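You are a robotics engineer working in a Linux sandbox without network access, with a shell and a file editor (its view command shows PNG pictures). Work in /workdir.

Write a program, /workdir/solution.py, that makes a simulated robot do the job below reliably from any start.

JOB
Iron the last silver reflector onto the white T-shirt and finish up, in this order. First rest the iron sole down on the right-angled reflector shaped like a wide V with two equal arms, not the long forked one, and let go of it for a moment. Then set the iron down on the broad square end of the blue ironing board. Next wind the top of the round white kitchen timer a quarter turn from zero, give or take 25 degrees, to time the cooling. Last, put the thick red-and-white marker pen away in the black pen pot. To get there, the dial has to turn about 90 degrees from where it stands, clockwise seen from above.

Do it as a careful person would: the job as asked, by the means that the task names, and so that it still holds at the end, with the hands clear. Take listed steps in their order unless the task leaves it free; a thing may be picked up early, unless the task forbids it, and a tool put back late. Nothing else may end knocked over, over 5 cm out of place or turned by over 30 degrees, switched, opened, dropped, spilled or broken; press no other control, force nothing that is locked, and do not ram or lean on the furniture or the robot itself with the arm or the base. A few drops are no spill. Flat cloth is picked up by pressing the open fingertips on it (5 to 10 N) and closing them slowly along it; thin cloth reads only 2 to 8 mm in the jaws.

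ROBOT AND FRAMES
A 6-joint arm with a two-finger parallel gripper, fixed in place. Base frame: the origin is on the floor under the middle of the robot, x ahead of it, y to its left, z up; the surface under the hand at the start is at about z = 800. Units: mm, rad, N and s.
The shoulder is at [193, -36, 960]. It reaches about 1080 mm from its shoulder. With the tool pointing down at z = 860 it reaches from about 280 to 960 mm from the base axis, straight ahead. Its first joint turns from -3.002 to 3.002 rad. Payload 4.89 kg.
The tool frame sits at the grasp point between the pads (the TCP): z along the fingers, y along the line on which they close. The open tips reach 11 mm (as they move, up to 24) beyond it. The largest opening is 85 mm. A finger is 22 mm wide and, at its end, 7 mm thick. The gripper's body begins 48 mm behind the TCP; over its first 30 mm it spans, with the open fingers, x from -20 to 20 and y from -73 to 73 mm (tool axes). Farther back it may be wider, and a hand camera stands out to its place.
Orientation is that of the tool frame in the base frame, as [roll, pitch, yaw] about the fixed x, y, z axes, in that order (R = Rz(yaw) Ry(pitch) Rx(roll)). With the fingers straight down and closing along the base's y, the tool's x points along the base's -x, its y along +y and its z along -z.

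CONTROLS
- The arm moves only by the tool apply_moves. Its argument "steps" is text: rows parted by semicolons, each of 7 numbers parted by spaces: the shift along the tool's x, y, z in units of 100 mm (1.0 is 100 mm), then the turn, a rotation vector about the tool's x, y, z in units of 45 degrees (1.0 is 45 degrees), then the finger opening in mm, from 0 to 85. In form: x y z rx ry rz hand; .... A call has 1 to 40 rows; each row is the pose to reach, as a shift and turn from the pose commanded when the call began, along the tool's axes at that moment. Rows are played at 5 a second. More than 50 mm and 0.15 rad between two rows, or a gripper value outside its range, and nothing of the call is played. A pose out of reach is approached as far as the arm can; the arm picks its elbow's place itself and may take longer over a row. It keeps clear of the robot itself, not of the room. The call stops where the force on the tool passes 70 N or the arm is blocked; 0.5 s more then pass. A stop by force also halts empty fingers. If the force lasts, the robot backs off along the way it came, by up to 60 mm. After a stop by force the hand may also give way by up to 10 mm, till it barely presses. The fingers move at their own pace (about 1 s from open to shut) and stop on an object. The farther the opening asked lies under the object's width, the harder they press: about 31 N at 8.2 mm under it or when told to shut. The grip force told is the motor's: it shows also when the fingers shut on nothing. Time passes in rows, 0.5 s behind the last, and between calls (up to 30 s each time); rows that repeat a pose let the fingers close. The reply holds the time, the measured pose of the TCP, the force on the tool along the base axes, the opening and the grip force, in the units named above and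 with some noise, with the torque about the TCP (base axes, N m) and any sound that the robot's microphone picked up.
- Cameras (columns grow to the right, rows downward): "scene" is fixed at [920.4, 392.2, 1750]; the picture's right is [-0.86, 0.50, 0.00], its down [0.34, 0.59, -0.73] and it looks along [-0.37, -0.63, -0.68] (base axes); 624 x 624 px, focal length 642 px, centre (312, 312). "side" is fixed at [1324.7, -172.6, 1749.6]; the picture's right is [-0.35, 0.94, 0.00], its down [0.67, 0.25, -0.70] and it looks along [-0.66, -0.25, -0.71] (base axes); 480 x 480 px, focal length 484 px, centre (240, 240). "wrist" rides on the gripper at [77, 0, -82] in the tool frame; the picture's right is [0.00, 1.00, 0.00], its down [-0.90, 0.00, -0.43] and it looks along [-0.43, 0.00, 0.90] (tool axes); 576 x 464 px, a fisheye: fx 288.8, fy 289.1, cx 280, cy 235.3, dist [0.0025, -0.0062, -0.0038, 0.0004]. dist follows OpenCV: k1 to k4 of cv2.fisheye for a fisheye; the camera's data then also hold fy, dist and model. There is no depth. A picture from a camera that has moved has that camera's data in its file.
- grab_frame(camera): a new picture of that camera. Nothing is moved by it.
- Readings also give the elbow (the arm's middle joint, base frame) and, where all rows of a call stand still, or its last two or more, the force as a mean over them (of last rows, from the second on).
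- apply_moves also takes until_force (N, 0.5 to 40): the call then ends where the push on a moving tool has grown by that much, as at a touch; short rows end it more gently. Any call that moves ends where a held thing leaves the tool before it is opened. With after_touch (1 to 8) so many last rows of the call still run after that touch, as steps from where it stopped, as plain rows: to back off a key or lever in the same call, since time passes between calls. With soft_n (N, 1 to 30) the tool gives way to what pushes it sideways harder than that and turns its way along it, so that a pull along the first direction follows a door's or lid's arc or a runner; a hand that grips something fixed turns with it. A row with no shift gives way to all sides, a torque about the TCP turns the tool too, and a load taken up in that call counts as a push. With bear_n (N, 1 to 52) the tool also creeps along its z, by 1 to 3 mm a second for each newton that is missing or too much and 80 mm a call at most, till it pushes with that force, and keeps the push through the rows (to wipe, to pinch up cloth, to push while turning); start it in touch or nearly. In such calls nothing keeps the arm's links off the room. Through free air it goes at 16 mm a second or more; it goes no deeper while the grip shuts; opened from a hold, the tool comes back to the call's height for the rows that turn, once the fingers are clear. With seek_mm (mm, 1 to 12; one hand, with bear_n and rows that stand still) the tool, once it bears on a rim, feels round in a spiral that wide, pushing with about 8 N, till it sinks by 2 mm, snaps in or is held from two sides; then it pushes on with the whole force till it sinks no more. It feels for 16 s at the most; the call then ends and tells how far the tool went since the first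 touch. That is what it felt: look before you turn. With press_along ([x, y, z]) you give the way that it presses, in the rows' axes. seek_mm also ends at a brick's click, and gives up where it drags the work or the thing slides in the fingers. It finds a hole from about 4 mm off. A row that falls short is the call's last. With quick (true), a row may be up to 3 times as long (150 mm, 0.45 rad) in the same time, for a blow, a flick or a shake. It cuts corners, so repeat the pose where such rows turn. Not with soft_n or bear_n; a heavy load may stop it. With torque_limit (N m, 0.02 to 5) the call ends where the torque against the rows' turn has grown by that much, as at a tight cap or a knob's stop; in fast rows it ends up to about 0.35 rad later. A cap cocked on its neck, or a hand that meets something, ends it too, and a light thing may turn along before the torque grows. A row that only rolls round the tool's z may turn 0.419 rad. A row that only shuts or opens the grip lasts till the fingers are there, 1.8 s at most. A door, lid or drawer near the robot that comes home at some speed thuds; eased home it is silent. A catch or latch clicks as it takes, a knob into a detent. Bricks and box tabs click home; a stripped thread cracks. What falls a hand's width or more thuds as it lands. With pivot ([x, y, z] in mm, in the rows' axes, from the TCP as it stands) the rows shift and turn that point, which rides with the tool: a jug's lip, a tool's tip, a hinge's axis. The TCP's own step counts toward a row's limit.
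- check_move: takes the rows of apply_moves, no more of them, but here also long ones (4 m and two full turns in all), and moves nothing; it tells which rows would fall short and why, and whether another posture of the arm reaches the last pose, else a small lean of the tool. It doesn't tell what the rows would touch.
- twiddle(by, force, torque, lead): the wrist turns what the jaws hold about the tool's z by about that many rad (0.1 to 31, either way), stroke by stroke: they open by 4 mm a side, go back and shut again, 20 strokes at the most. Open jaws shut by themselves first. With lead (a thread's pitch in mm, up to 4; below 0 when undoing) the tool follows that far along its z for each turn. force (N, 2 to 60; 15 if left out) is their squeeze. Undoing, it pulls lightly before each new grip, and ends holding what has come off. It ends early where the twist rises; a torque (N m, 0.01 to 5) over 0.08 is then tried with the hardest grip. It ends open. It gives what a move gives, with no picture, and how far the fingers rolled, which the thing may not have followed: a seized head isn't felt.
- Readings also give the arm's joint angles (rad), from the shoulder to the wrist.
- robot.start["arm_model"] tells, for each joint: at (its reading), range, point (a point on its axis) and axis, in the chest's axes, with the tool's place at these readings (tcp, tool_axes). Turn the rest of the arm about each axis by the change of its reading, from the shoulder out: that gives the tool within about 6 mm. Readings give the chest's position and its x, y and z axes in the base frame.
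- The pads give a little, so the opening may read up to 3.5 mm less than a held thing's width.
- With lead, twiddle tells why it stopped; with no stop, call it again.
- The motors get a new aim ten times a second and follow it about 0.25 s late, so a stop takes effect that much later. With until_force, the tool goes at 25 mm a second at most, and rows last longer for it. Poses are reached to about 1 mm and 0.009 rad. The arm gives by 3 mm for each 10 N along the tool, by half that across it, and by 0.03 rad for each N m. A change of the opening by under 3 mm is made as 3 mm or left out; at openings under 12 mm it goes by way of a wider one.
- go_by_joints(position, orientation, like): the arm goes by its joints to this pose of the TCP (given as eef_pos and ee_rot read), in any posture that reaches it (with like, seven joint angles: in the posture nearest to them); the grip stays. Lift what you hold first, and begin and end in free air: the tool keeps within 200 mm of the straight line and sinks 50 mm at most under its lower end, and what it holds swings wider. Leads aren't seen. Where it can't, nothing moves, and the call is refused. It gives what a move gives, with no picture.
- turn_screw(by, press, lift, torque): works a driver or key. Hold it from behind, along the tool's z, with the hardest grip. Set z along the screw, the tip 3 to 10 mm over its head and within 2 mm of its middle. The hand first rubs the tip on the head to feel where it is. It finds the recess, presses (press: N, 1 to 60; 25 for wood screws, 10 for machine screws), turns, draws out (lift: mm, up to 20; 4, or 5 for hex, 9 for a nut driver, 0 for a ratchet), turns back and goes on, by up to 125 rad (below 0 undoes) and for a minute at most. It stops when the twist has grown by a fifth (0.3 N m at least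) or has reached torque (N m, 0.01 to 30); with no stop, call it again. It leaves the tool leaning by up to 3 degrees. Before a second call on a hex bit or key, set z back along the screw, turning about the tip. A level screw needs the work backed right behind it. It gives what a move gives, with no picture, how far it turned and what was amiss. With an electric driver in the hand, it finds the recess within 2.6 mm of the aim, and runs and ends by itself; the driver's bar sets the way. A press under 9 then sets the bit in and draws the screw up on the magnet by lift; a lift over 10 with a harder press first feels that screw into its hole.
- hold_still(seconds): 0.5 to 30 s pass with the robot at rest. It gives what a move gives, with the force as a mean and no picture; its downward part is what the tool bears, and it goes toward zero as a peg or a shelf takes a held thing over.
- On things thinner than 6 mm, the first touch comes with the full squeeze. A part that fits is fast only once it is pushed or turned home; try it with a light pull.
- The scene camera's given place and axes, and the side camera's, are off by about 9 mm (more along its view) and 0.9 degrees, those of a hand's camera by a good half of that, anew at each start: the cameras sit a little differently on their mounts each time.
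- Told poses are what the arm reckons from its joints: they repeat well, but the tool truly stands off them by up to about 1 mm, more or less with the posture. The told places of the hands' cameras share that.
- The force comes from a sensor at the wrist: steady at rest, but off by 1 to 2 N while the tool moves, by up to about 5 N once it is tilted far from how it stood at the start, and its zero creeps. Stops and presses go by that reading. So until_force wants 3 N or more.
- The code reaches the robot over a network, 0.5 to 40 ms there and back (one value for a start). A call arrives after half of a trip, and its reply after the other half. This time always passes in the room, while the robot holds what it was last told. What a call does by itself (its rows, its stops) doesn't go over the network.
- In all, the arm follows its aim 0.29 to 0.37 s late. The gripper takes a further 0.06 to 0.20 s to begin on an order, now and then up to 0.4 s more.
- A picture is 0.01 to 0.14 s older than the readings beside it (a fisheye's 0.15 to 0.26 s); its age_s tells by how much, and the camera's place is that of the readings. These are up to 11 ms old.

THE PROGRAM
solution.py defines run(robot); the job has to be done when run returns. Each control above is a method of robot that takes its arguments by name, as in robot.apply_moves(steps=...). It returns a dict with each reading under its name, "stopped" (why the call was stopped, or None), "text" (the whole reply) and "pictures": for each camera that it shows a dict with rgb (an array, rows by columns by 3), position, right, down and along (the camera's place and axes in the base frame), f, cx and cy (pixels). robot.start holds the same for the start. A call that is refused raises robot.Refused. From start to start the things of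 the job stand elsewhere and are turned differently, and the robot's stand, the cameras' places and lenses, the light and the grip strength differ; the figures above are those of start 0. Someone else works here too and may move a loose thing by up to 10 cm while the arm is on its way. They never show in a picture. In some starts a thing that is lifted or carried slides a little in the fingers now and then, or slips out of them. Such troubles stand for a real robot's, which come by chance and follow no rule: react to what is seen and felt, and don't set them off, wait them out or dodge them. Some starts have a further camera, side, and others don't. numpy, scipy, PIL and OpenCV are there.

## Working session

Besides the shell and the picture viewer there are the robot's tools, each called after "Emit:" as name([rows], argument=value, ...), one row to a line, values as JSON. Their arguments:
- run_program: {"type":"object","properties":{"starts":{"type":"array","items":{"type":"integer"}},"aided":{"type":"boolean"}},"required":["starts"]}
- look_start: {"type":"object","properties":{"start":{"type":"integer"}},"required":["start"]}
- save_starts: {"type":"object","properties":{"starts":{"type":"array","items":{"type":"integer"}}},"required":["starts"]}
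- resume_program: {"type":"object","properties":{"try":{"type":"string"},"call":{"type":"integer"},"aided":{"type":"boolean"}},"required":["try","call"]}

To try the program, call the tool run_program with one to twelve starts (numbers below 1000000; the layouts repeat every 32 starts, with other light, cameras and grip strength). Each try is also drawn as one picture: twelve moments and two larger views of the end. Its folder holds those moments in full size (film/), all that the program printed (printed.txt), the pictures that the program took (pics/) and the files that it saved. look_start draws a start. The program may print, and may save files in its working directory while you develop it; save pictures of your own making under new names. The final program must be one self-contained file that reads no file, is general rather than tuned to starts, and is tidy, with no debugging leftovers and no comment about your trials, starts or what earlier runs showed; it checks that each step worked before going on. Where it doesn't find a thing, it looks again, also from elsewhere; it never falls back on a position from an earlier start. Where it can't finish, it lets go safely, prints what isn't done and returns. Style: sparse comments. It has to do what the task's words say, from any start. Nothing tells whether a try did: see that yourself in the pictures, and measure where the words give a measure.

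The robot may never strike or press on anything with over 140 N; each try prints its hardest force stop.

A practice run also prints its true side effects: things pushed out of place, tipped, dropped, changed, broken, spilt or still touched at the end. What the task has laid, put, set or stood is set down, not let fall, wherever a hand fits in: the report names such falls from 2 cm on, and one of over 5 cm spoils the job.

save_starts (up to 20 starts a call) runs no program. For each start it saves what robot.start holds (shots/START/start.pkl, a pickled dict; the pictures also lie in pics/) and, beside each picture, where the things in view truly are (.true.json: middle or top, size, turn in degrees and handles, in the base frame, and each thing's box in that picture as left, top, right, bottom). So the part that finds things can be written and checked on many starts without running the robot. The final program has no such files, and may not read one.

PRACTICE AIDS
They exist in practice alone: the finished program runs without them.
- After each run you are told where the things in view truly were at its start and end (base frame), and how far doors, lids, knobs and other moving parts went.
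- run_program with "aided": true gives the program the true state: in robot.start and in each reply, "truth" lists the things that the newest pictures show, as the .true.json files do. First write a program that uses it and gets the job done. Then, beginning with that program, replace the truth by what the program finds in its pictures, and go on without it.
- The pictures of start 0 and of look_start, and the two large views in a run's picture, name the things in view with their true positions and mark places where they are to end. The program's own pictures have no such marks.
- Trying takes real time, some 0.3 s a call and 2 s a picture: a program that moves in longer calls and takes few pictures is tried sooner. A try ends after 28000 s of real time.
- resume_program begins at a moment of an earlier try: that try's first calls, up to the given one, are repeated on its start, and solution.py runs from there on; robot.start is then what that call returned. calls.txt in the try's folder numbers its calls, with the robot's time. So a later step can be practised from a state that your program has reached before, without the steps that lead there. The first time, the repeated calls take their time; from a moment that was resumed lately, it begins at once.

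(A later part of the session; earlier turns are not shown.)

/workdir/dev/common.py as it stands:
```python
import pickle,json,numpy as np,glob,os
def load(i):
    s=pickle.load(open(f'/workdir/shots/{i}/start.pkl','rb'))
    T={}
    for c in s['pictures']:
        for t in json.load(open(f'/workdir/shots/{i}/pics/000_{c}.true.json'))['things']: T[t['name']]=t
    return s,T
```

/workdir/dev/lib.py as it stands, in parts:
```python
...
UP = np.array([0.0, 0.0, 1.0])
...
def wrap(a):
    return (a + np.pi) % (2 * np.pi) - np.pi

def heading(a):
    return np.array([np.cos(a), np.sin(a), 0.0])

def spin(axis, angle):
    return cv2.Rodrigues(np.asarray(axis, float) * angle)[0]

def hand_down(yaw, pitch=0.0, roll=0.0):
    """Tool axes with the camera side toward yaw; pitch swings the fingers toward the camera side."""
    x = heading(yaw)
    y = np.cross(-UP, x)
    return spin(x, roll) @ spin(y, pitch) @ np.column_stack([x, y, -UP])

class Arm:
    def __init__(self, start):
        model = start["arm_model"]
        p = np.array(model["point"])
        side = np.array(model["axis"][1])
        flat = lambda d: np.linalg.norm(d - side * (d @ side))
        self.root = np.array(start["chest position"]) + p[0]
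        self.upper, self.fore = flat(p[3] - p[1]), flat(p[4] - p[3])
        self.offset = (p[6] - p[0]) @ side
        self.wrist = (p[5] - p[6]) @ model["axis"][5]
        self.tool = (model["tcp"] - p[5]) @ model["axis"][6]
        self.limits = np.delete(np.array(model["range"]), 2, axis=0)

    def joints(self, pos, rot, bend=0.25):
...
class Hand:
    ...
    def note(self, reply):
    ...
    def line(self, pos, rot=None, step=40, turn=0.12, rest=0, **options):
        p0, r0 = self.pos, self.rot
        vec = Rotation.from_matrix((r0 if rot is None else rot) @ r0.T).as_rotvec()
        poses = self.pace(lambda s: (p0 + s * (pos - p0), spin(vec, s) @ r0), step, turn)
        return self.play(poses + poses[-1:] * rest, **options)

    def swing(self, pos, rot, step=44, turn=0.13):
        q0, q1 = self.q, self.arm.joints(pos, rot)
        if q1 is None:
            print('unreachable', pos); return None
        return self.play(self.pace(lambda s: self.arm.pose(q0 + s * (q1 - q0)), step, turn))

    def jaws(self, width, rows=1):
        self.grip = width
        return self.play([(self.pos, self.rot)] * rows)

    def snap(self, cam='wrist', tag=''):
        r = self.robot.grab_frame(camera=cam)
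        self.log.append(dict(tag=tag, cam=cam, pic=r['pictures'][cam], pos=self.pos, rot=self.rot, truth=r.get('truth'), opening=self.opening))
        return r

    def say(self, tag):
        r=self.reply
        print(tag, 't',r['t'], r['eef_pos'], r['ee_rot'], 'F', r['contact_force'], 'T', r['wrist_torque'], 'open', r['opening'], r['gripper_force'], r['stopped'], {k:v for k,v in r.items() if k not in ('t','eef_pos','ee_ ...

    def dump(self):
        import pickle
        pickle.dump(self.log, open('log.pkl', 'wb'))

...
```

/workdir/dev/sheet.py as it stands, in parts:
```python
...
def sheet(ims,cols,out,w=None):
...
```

View /workdir/pics/a.png

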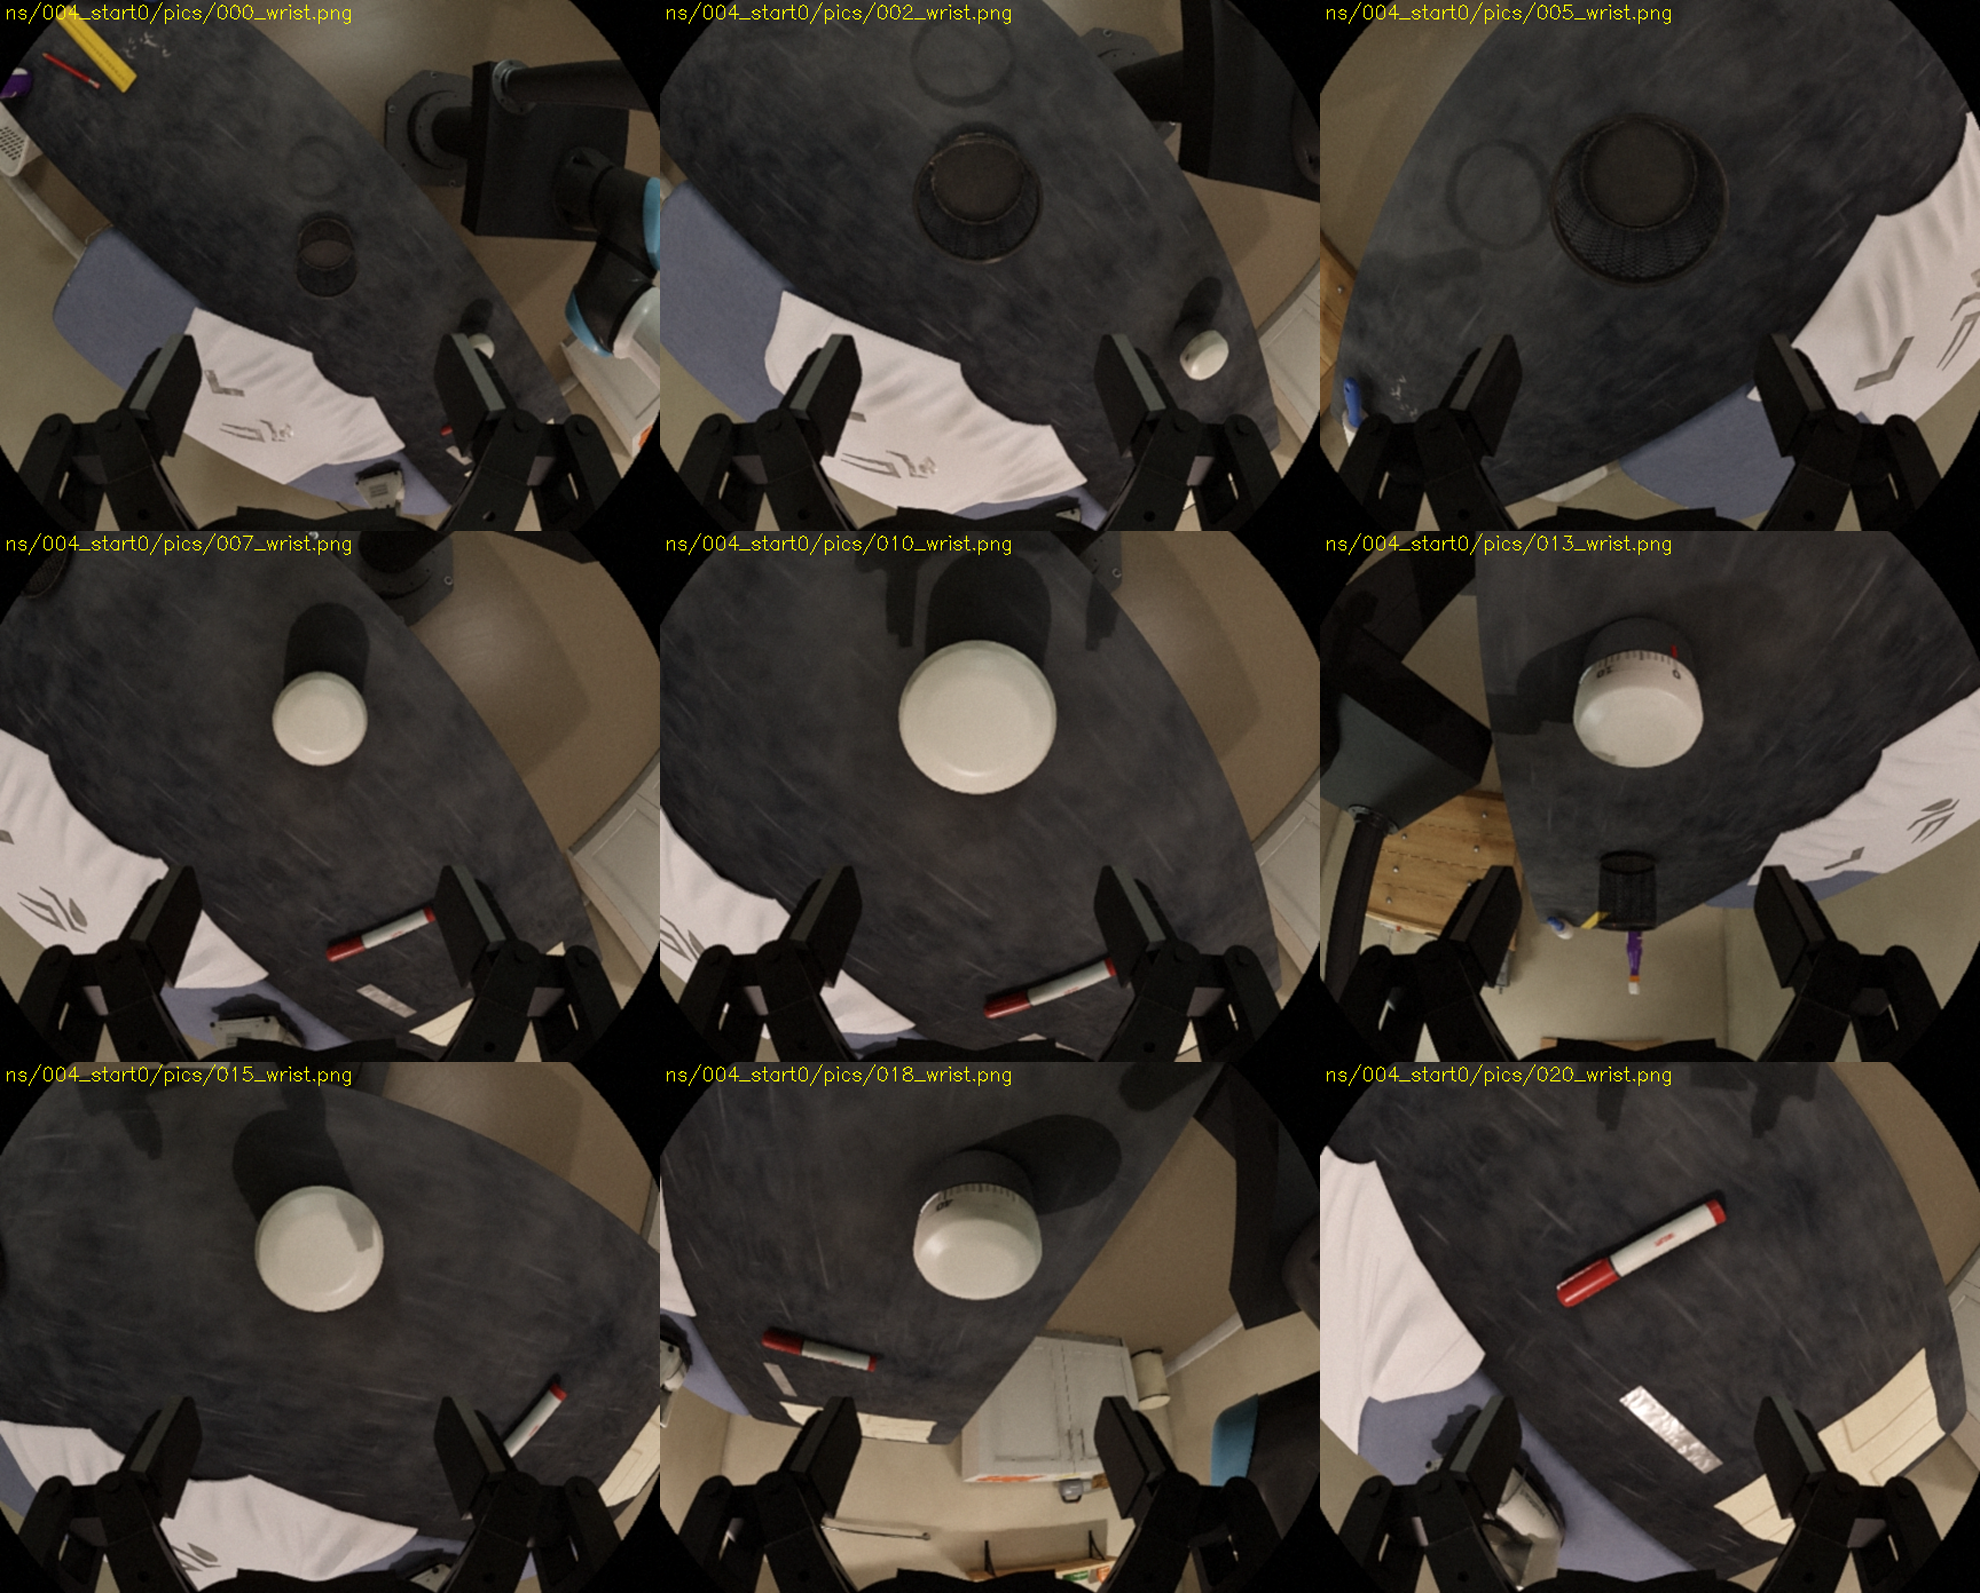

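View /workdir/pics/b.png

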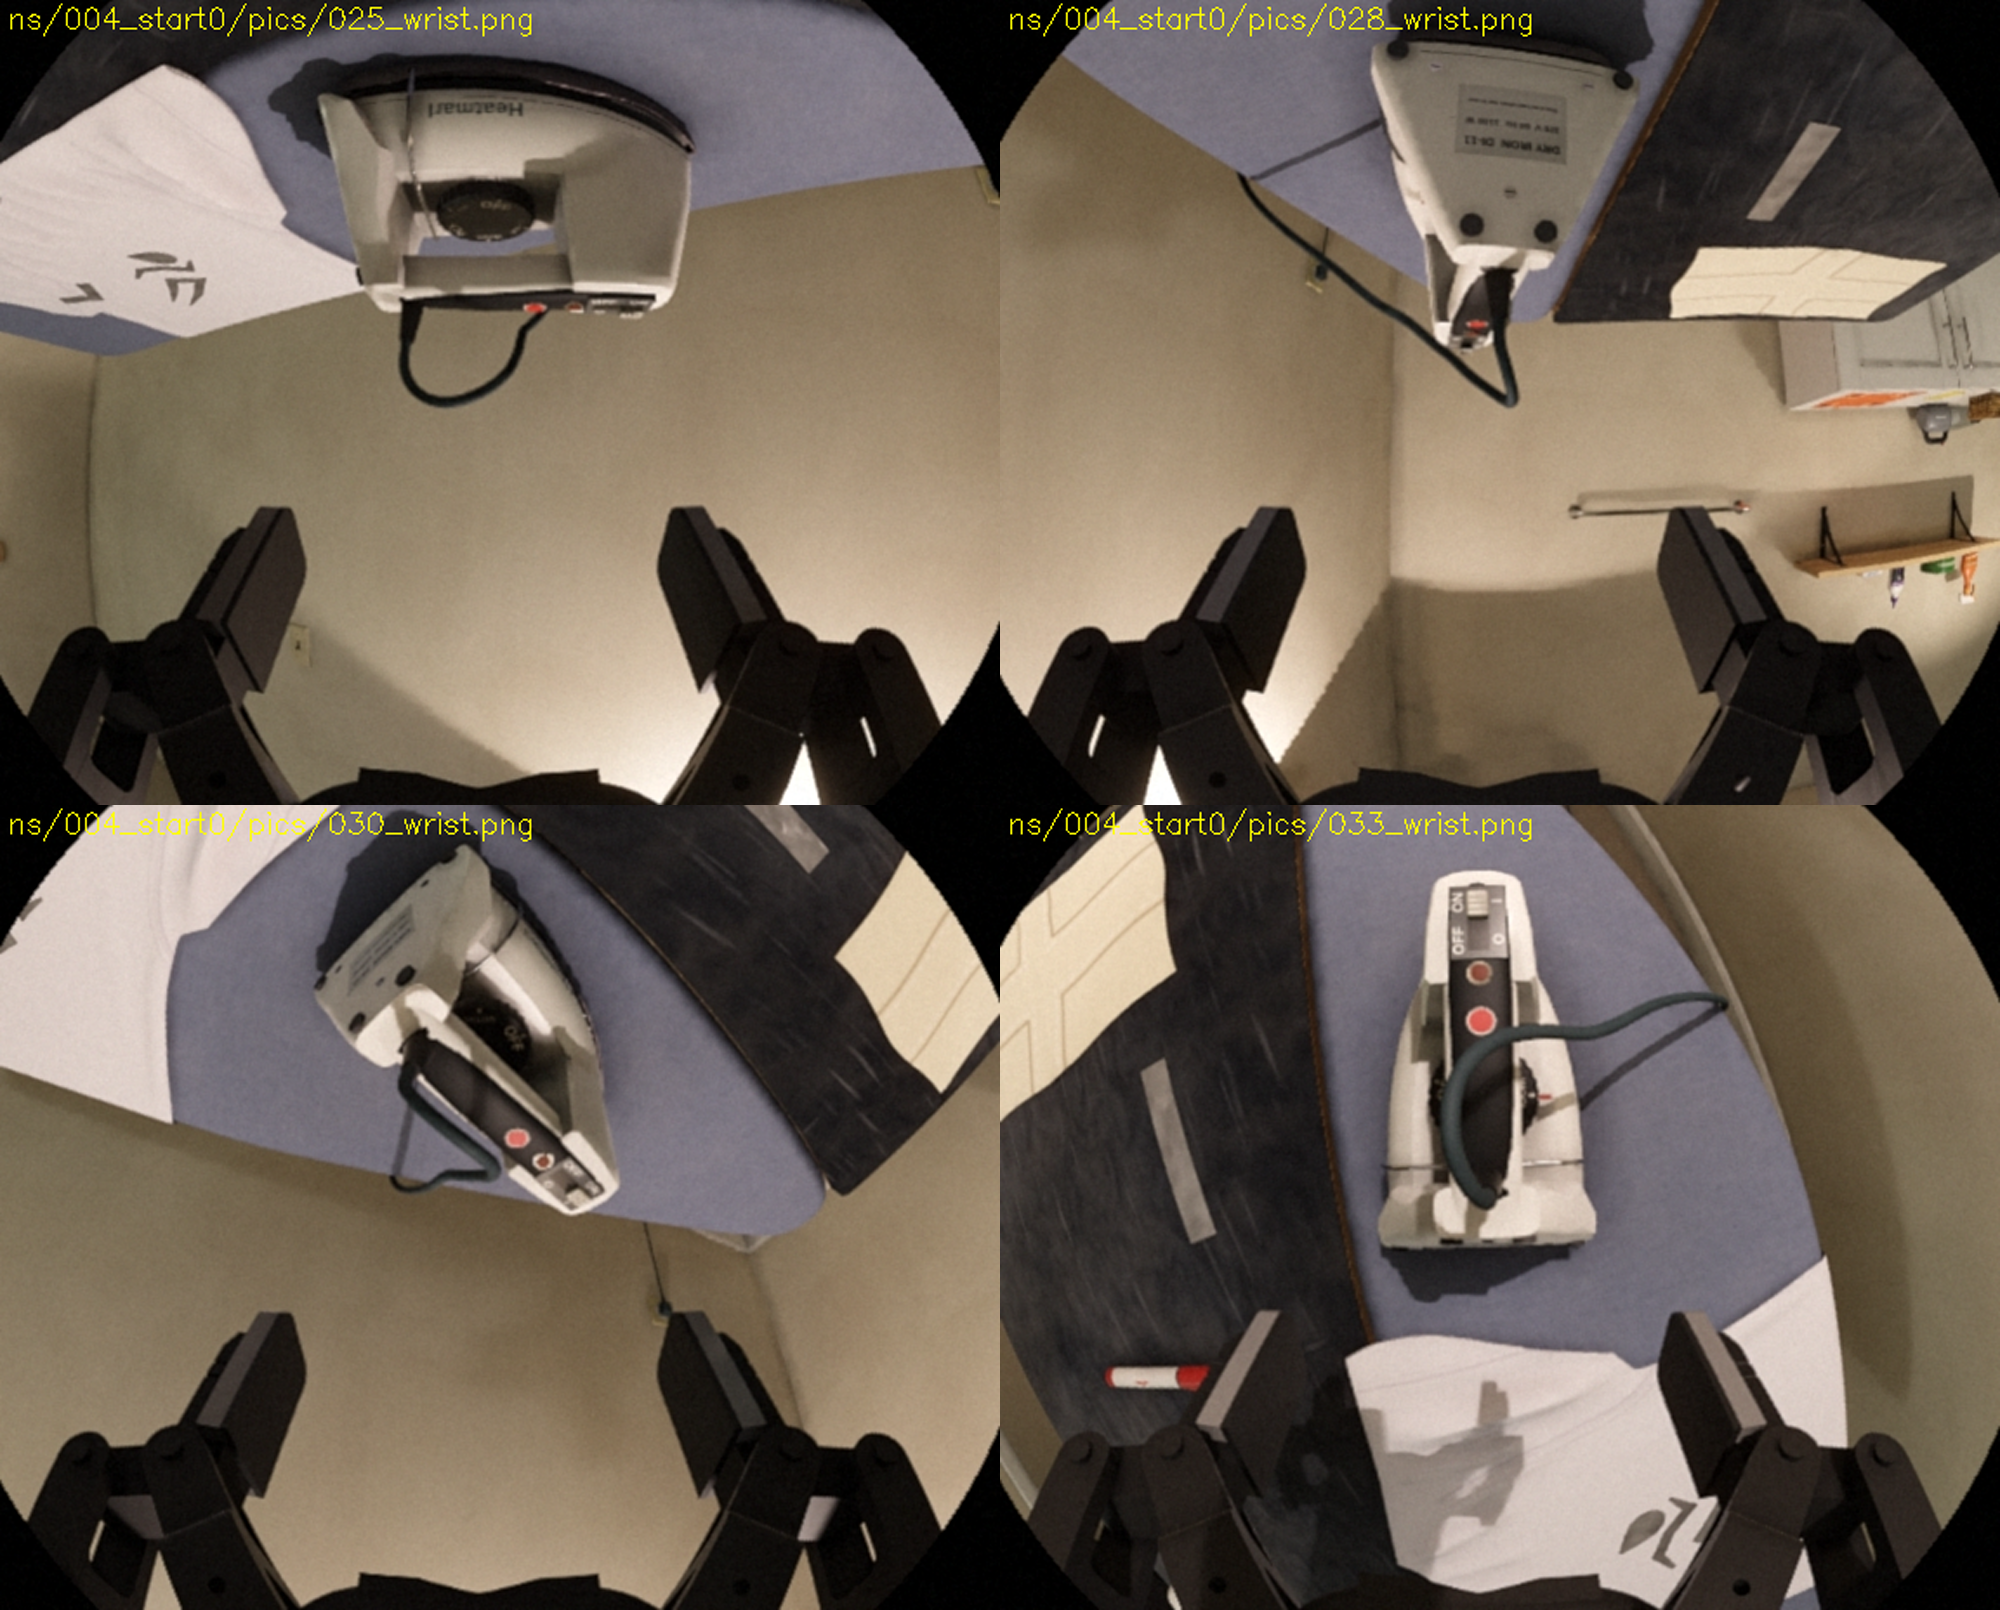

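```bash
cd /workdir; cat >> dev/lib.py <<'E'

class View:
    def __init__(self, pic):
        self.rgb = np.asarray(pic["rgb"]).astype(np.float32)
        self.origin = np.array(pic["position"], float)
        self.axes = np.array([pic["right"], pic["down"], pic["along"]], float)
        self.focal = np.array([pic["f"], pic.get("fy", pic["f"])])
        self.centre = np.array([pic["cx"], pic["cy"]]) - 0.5
        self.dist = np.array(pic["dist"]) if pic.get("model") == "fisheye" else None

    def bend(self, angle):
        return 1 + sum(k * angle ** (2 * i + 2) for i, k in enumerate(self.dist))

    def pixel(self, points):
        c = (np.asarray(points, float) - self.origin) @ self.axes.T
        if self.dist is None:
            flat = c[..., :2] / np.maximum(c[..., 2:], 1e-3)
        else:
            r = np.maximum(np.linalg.norm(c[..., :2], axis=-1, keepdims=True), 1e-9)
            angle = np.arctan2(r, c[..., 2:])
            flat = c[..., :2] / r * angle * self.bend(np.minimum(angle, 1.4))
        return flat * self.focal + self.centre

    def ray(self, pixels):
        flat = (np.asarray(pixels, float) - self.centre) / self.focal
        r = np.maximum(np.linalg.norm(flat, axis=-1, keepdims=True), 1e-9)
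        angle = np.arctan(r)
        if self.dist is not None:
            for _ in range(6):
                angle = r / self.bend(angle)
        return np.concatenate([flat / r * np.sin(angle), np.cos(angle)], axis=-1) @ self.axes

    def drop(self, pixels, z):
        d = self.ray(pixels)
        return self.origin + d * (z - self.origin[2]) / np.minimum(d[..., 2:], -1e-3)

    def sample(self, points, image=None, fill=0):
        px = self.pixel(points).astype(np.float32)
        return cv2.remap(self.rgb if image is None else image, px[..., 0], px[..., 1], cv2.INTER_LINEAR, borderValue=(fill,) * 4)
E
cat > dev/ortho_iron.py <<'E'
import sys; sys.path.insert(0,'dev')
from common import *; from lib import *; from sheet import sheet
L=[l for l in pickle.load(open('runs/004_start0/log.pkl','rb')) if l['tag']=='iron']
c=np.array([925,-274,800.]); R=spin(UP,np.radians(24))
S=4
def grid(im,a0,b0,sb):
    im=np.ascontiguousarray(im[...,::-1].clip(0,255).astype(np.uint8))
    for a in range(-120,121,20):
        x=int((a-a0)*S); cv2.line(im,(x,0),(x,im.shape[0]),(0,160,0),1); cv2.putText(im,str(a),(x+2,12),0,.45,(0,255,255))
    for b in range(-200,221,20):
        y=int((b-b0)*S*sb); cv2.line(im,(0,y),(im.shape[1],y),(0,160,0),1); cv2.putText(im,str(b),(2,y-2),0,.45,(0,255,255))
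    return im
ims=[]
for k,z in ((4,125),(4,15)):
    X,Y=np.meshgrid(np.arange(-125,125,1/S),np.arange(80,-80,-1/S))
    ims.append(grid(View(L[k]['pic']).sample(np.dstack([X,Y,X*0+z])@R.T+c),-125,80,-1))
X,Z=np.meshgrid(np.arange(-125,125,1/S),np.arange(190,-10,-1/S))
ims.append(grid(View(L[1]['pic']).sample(np.dstack([X,X*0+14,Z])@R.T+c),-125,190,-1))
ims.append(grid(View(L[2]['pic']).sample(np.dstack([X*0-100,X,Z])@R.T+c),-125,190,-1))
print([(R.T@(l['pic']['position']-c)).round() for l in L])
sheet(ims,2,'pics/a.png')
for t in L[4]['truth']: print(t)
E
python3 dev/ortho_iron.py | cut -c1-330
```

```text
[array([-248.,  208.,  232.]), array([ -3., 261., 215.]), array([-278.,  -42.,  214.]), array([-126.,   96.,  320.]), array([-43.,   2., 332.])]
{'name': 'iron', 'centre': [925.0, -274.0, 872.0], 'size': [220.0, 128.0, 145.0], 'yaw': 24.0, 'tilt': 0, 'foot_top_z': [800.0, 945.0], 'handles': [[905.0, -283.0, 913.0]]}
{'name': 'chevron reflector', 'centre': [485.0, -668.0, 803.0], 'corners': [[510.0, -694.0, 802.0], [514.0, -624.0, 803.0], [492.0, -623.0, 804.0], [441.0, -698.0, 806.0]], 'top_z': 806.0, 'own_corners': [[492.0, -623.0, 804.0], [439.0, -676.0, 805.0], [510.0, -694.0, 802.0], [510.0, -694.0, 802.0]], 'lies_open': 1.0}
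{'name': 'ironing board square end', 'top': [354.0, -877.0, 800.0], 'size': [250.0, 300.0], 'yaw': -135.0}
{'name': 'dial', 'centre': [363.0, -184.0, 848.0], 'moves': 'turns', 'axis': [0.0, 0.0, -1.0], 'pivot': [363.0, -184.0, 839.0], 'now': 0.0, 'shut_open': [0.0, 355.0]}
{'name': 'laundry marker', 'centre': [617.0, -117.0, 809.0], 'size': [135.0, 20.0, 18.0], 'yaw': -59.0, 'tilt': 0, 'foot_top_z': [800.0, 818.0]}
{'name': 'pen pot', 'centre': [178.0, -459.0, 849.0], 'size': [80.0, 80.0, 98.0], 'yaw': 161.0, 'tilt': 0, 'foot_top_z': [800.0, 898.0]}
{'name': 'iron heat dial', 'centre': [906.0, -282.0, 868.0], 'handles': [[906.0, -282.0, 868.0]], 'moves': 'turns', 'axis': [0.0, 0.0, -1.0], 'pivot': [906.0, -282.0, 863.0], 'now': 200.0, 'shut_open': [0.0, 270.0]}
{'name': 'iron power slider', 'centre': [977.0, -251.0, 927.0], 'moves': 'slides', 'axis': [0.91, 0.41, 0.0], 'now': 13.0, 'shut_open': [0.0, 13.0]}
{'name': 'reflector strip', 'centre': [799.0, -78.0, 800.0], 'corners': [[860.0, -41.0, 800.0], [844.0, -22.0, 800.0], [738.0, -114.0, 800.0], [754.0, -133.0, 800.0]], 'top_z': 800.0, 'own_corners': [[844.0, -22.0, 800.0], [738.0, -114.0, 800.0], [754.0, -133.0, 800.0], [860.0, -41.0, 800.0]], 'lies_open': 1.0}
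{'name': 'drop-shaped reflector', 'centre': [628.0, -544.0, 802.0], 'corners': [[653.0, -556.0, 802.0], [655.0, -537.0, 802.0], [599.0, -539.0, 802.0], [598.0, -543.0, 802.0]], 'top_z': 802.0, 'own_corners': [[636.0, -529.0, 802.0], [598.0, -543.0, 802.0], [632.0, -561.0, 802.0], [658.0, -543.0, 802.0]], 'lies_open': 1.0}
{'name': 'wavy reflector', 'centre': [633.0, -577.0, 802.0], 'corners': [[672.0, -581.0, 802.0], [675.0, -549.0, 802.0], [598.0, -576.0, 802.0], [592.0, -610.0, 802.0]], 'top_z': 802.0, 'own_corners': [[671.0, -548.0, 802.0], [587.0, -608.0, 802.0], [592.0, -610.0, 802.0], [672.0, -581.0, 802.0]], 'lies_open': 1.0}
{'name': 'forked reflector', 'centre': [645.0, -648.0, 802.0], 'corners': [[641.0, -706.0, 802.0], [682.0, -599.0, 802.0], [627.0, -605.0, 802.0], [615.0, -694.0, 802.0]], 'top_z': 802.0, 'own_corners': [[627.0, -605.0, 802.0], [627.0, -605.0, 802.0], [641.0, -706.0, 802.0], [682.0, -599.0, 802.0]], 'lies_open': 1.0}
```

View /workdir/pics/a.png

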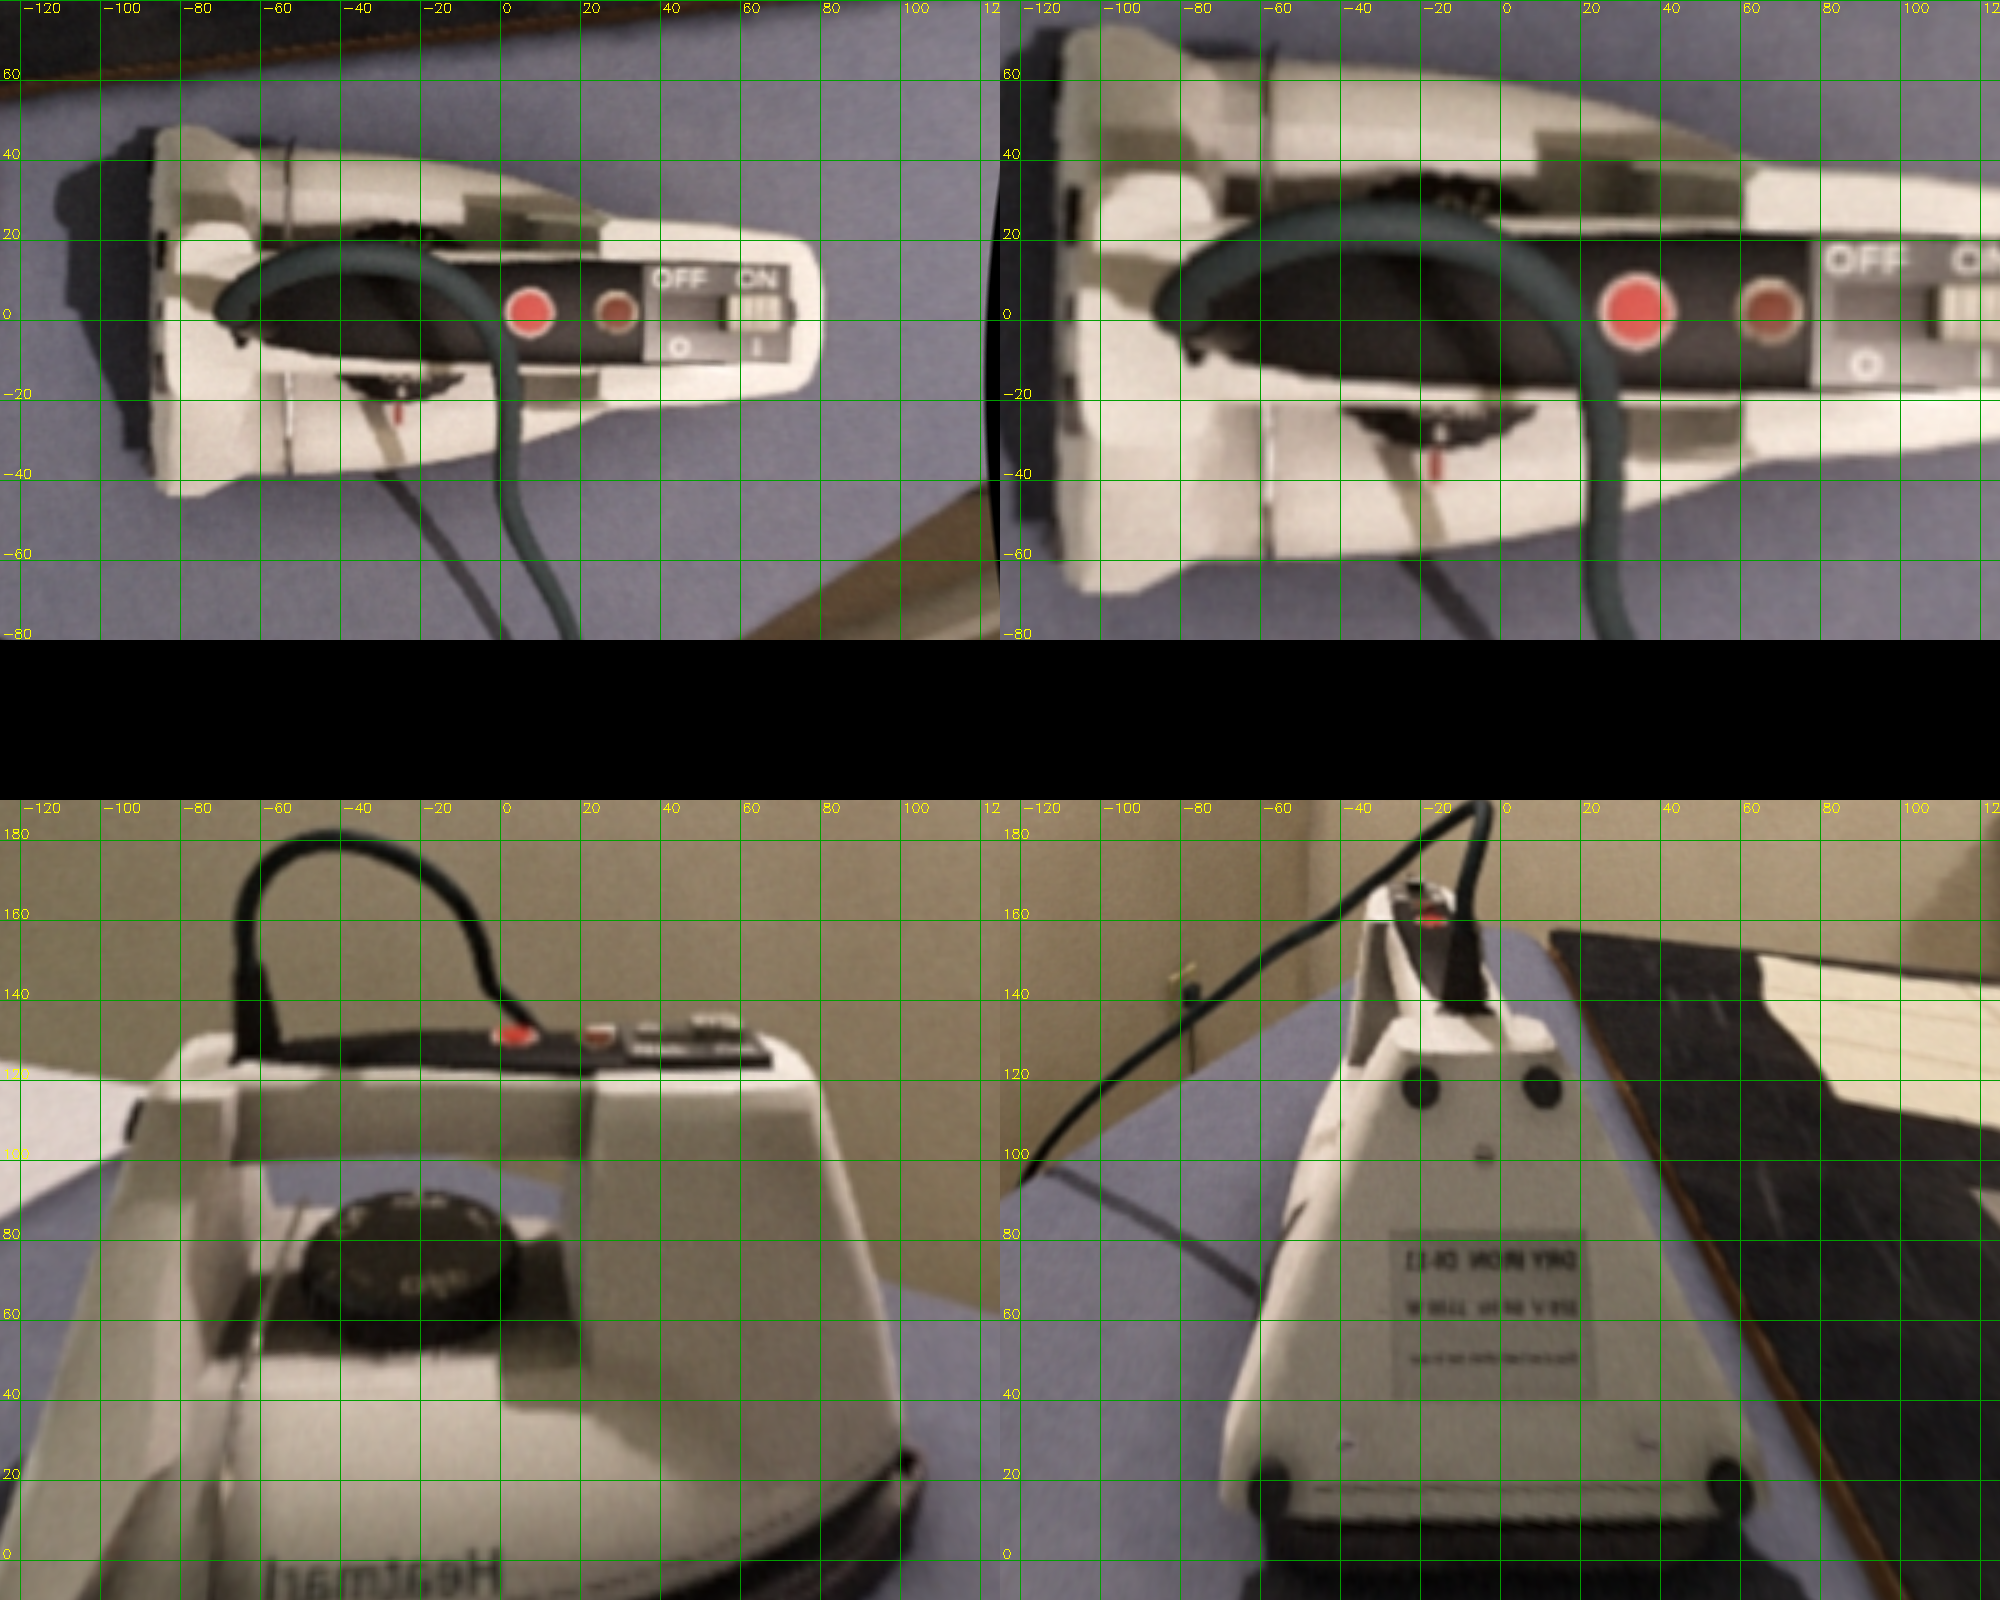

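```bash
cd /workdir; cat > dev/reach.py <<'E'
import sys; sys.path.insert(0,'dev')
from common import *; from lib import *
for i in range(32):
    s,T=load(i); A=Arm(s); h=np.array(T['iron']['handles'][0]); yaw=np.radians(T['iron']['yaw'])
    out=[]
    for pm in (0,20,30,40,50):
        best=None
        for roll in sorted(range(-46,47,2),key=abs):
            for p in sorted(range(-pm,pm+1,5),key=abs):
                for f in (0,1):
                    R=hand_down(yaw+f*np.pi,np.radians(p),np.radians(roll))
                    if A.joints(h,R,0.2) is not None: best=(f,p,roll); break
                if best: break
            if best: break
        out.append(best)
    az=np.arctan2(h[1],h[0]-60)
    print(i,int(np.hypot(h[0]-60,h[1])),int(np.degrees(wrap(yaw-az))),out)
print(hand_down(0,0.3))
E
python3 dev/reach.py
```

```text
0 891 42 [(0, 0, 0), (0, 0, 0), (0, 0, 0), (0, 0, 0), (0, 0, 0)]
1 980 23 [None, (0, 20, -2), (1, -25, 0), (1, -25, 0), (1, -25, 0)]
2 975 -119 [(1, 0, -22), (1, 20, -10), (1, 30, -4), (0, -40, 0), (0, -40, 0)]
3 892 -65 [(0, 0, 0), (0, 0, 0), (0, 0, 0), (0, 0, 0), (0, 0, 0)]
4 966 98 [(0, 0, -16), (0, -10, -14), (0, -10, -14), (0, -10, -14), (0, -10, -14)]
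5 927 172 [None, (0, -10, 0), (0, -10, 0), (0, -10, 0), (0, -10, 0)]
6 884 -75 [(0, 0, 0), (0, 0, 0), (0, 0, 0), (0, 0, 0), (0, 0, 0)]
7 946 22 [(0, 0, -30), (1, -15, 0), (1, -15, 0), (1, -15, 0), (1, -15, 0)]
8 990 104 [(0, 0, -22), (0, -20, -18), (0, -20, -18), (0, -20, -18), (0, -20, -18)]
9 998 33 [None, (0, 20, -12), (1, -30, 0), (1, -30, 0), (1, -30, 0)]
10 865 -16 [(0, 0, 0), (0, 0, 0), (0, 0, 0), (0, 0, 0), (0, 0, 0)]
11 986 -118 [(1, 0, -24), (1, 20, -14), (1, 30, -8), (1, 40, -4), (0, -50, 0)]
12 885 67 [(0, 0, 0), (0, 0, 0), (0, 0, 0), (0, 0, 0), (0, 0, 0)]
13 948 -170 [None, (0, -15, 0), (0, -15, 0), (0, -15, 0), (0, -15, 0)]
14 980 108 [(0, 0, -20), (0, -20, -14), (0, -30, -12), (0, -30, -12), (0, -30, -12)]
15 771 -100 [(0, 0, 0), (0, 0, 0), (0, 0, 0), (0, 0, 0), (0, 0, 0)]
16 889 -137 [(0, 0, 0), (0, 0, 0), (0, 0, 0), (0, 0, 0), (0, 0, 0)]
17 981 -44 [(1, 0, -28), (1, -20, -8), (1, -30, 0), (1, -30, 0), (1, -30, 0)]
18 992 82 [(0, 0, -22), (0, 0, -22), (0, 0, -22), (0, 0, -22), (0, 0, -22)]
19 968 -90 [(1, 0, -16), (1, 0, -16), (1, 0, -16), (1, 0, -16), (1, 0, -16)]
20 925 -15 [(1, 0, -24), (1, -10, 0), (1, -10, 0), (1, -10, 0), (1, -10, 0)]
21 1012 -113 [(1, 0, -30), (1, 20, -22), (1, 25, -20), (1, 35, -18), (1, 50, -16)]
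22 991 -145 [(1, 0, -46), (1, 20, -10), (0, -30, 0), (0, -30, 0), (0, -30, 0)]
23 1030 160 [None, (0, -20, -46), (0, -30, -14), (0, -40, 0), (0, -40, 0)]
24 933 -130 [(1, 0, -10), (0, -15, 0), (0, -15, 0), (0, -15, 0), (0, -15, 0)]
25 915 -136 [(1, 0, -6), (0, -10, 0), (0, -10, 0), (0, -10, 0), (0, -10, 0)]
26 905 3 [(1, 0, 30), (1, -5, 0), (1, -5, 0), (1, -5, 0), (1, -5, 0)]
27 1007 -118 [(1, 0, -30), (1, 20, -20), (1, 30, -16), (1, 40, -12), (1, 50, -8)]
28 861 -90 [(0, 0, 0), (0, 0, 0), (0, 0, 0), (0, 0, 0), (0, 0, 0)]
29 985 126 [(0, 0, -26), (0, -20, -12), (0, -30, -6), (0, -40, 0), (0, -40, 0)]
30 947 58 [(0, 0, -14), (0, 20, -2), (1, -25, 0), (1, -25, 0), (1, -25, 0)]
31 839 105 [(0, 0, 0), (0, 0, 0), (0, 0, 0), (0, 0, 0), (0, 0, 0)]
[[ 0.95533649  0.          0.29552021]
 [ 0.         -1.          0.        ]
 [ 0.29552021  0.         -0.95533649]]
```

```bash
cd /workdir; python3 - <<'E'
s=open('dev/lib.py').read()
s=s.replace("'chest axes','arm_model')}","'chest axes','arm_model') and not k.startswith('joints allow')}")
open('dev/lib.py','w').write(s)
E
cat > dev/e2.py <<'E'
def truth(h, tag='', cam='scene'):
    r=h.snap(cam, tag)
    T={t['name']: t for t in r['truth']}
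    return T
def show(h,tag,name='iron'):
    h.say(tag); t=truth(h,tag).get(name); print('    ',t and {k:t.get(k) for k in ('centre','yaw','tilt','foot_top_z','handles')}); return t
def run(robot):
    h = Hand(robot)
    T = {t['name']: t for t in robot.start['truth']}
    g = np.array(T['iron']['handles'][0]); yaw=np.radians(T['iron']['yaw'])
    az = np.arctan2(g[1], g[0]-60)
    best=None
    for roll in range(-36,37,2):
        for p in range(-40,41,5):
            for f in (0,1):
                R=hand_down(yaw+f*np.pi,np.radians(p),np.radians(roll))
                cost=abs(roll)*2+p*p/50
                if p<-30: continue
                if best and cost>=best[0]: continue
                if all(h.arm.joints(x,R,0.2) is not None for x in (g,g-R[:,2]*70,g+UP*40-heading(az)*15)): best=(cost,f,p,roll,R)
    print(best[:4]); _,f,p,roll,R=best
    h.swing(g-R[:,2]*70+UP*70-heading(az)*60,R); h.say('high')
    h.line(g-R[:,2]*70,R); h.say('pre'); h.snap(tag='pre')
    h.grip=65
    h.line(g,R,step=10); show(h,'at'); h.snap(tag='at')
    h.jaws(0,2); show(h,'closed'); h.snap(tag='closed')
    h.line(g+UP*40-heading(az)*15,R,step=8,rest=3); show(h,'lifted'); h.snap(tag='lifted')
    R=hand_down(yaw+f*np.pi,np.radians(p))
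    q=h.arm.root+heading(az)*850; q[2]=g[2]+45
    if h.arm.joints(q,R) is None: print('no')
    h.line(q,R,step=20,turn=.06,rest=3); show(h,'level'); h.snap(tag='level')
    h.note(robot.hold_still(seconds=5)); show(h,'held')
    c=np.array(T['chevron reflector']['centre']); c[2]=q[2]
    h.line(c,R,step=30,rest=3); show(h,'over')
    h.line(c-UP*60,R,step=3,until_force=8); show(h,'down'); print(h.reply['text'])
    h.jaws(65,2); show(h,'open'); h.snap(tag='open')
    h.line(h.pos-R[:,2]*70,step=15); show(h,'away'); h.snap(tag='away')
    h.dump()
E
cat dev/lib.py dev/e2.py > solution.py
```

```text
(no output)
```

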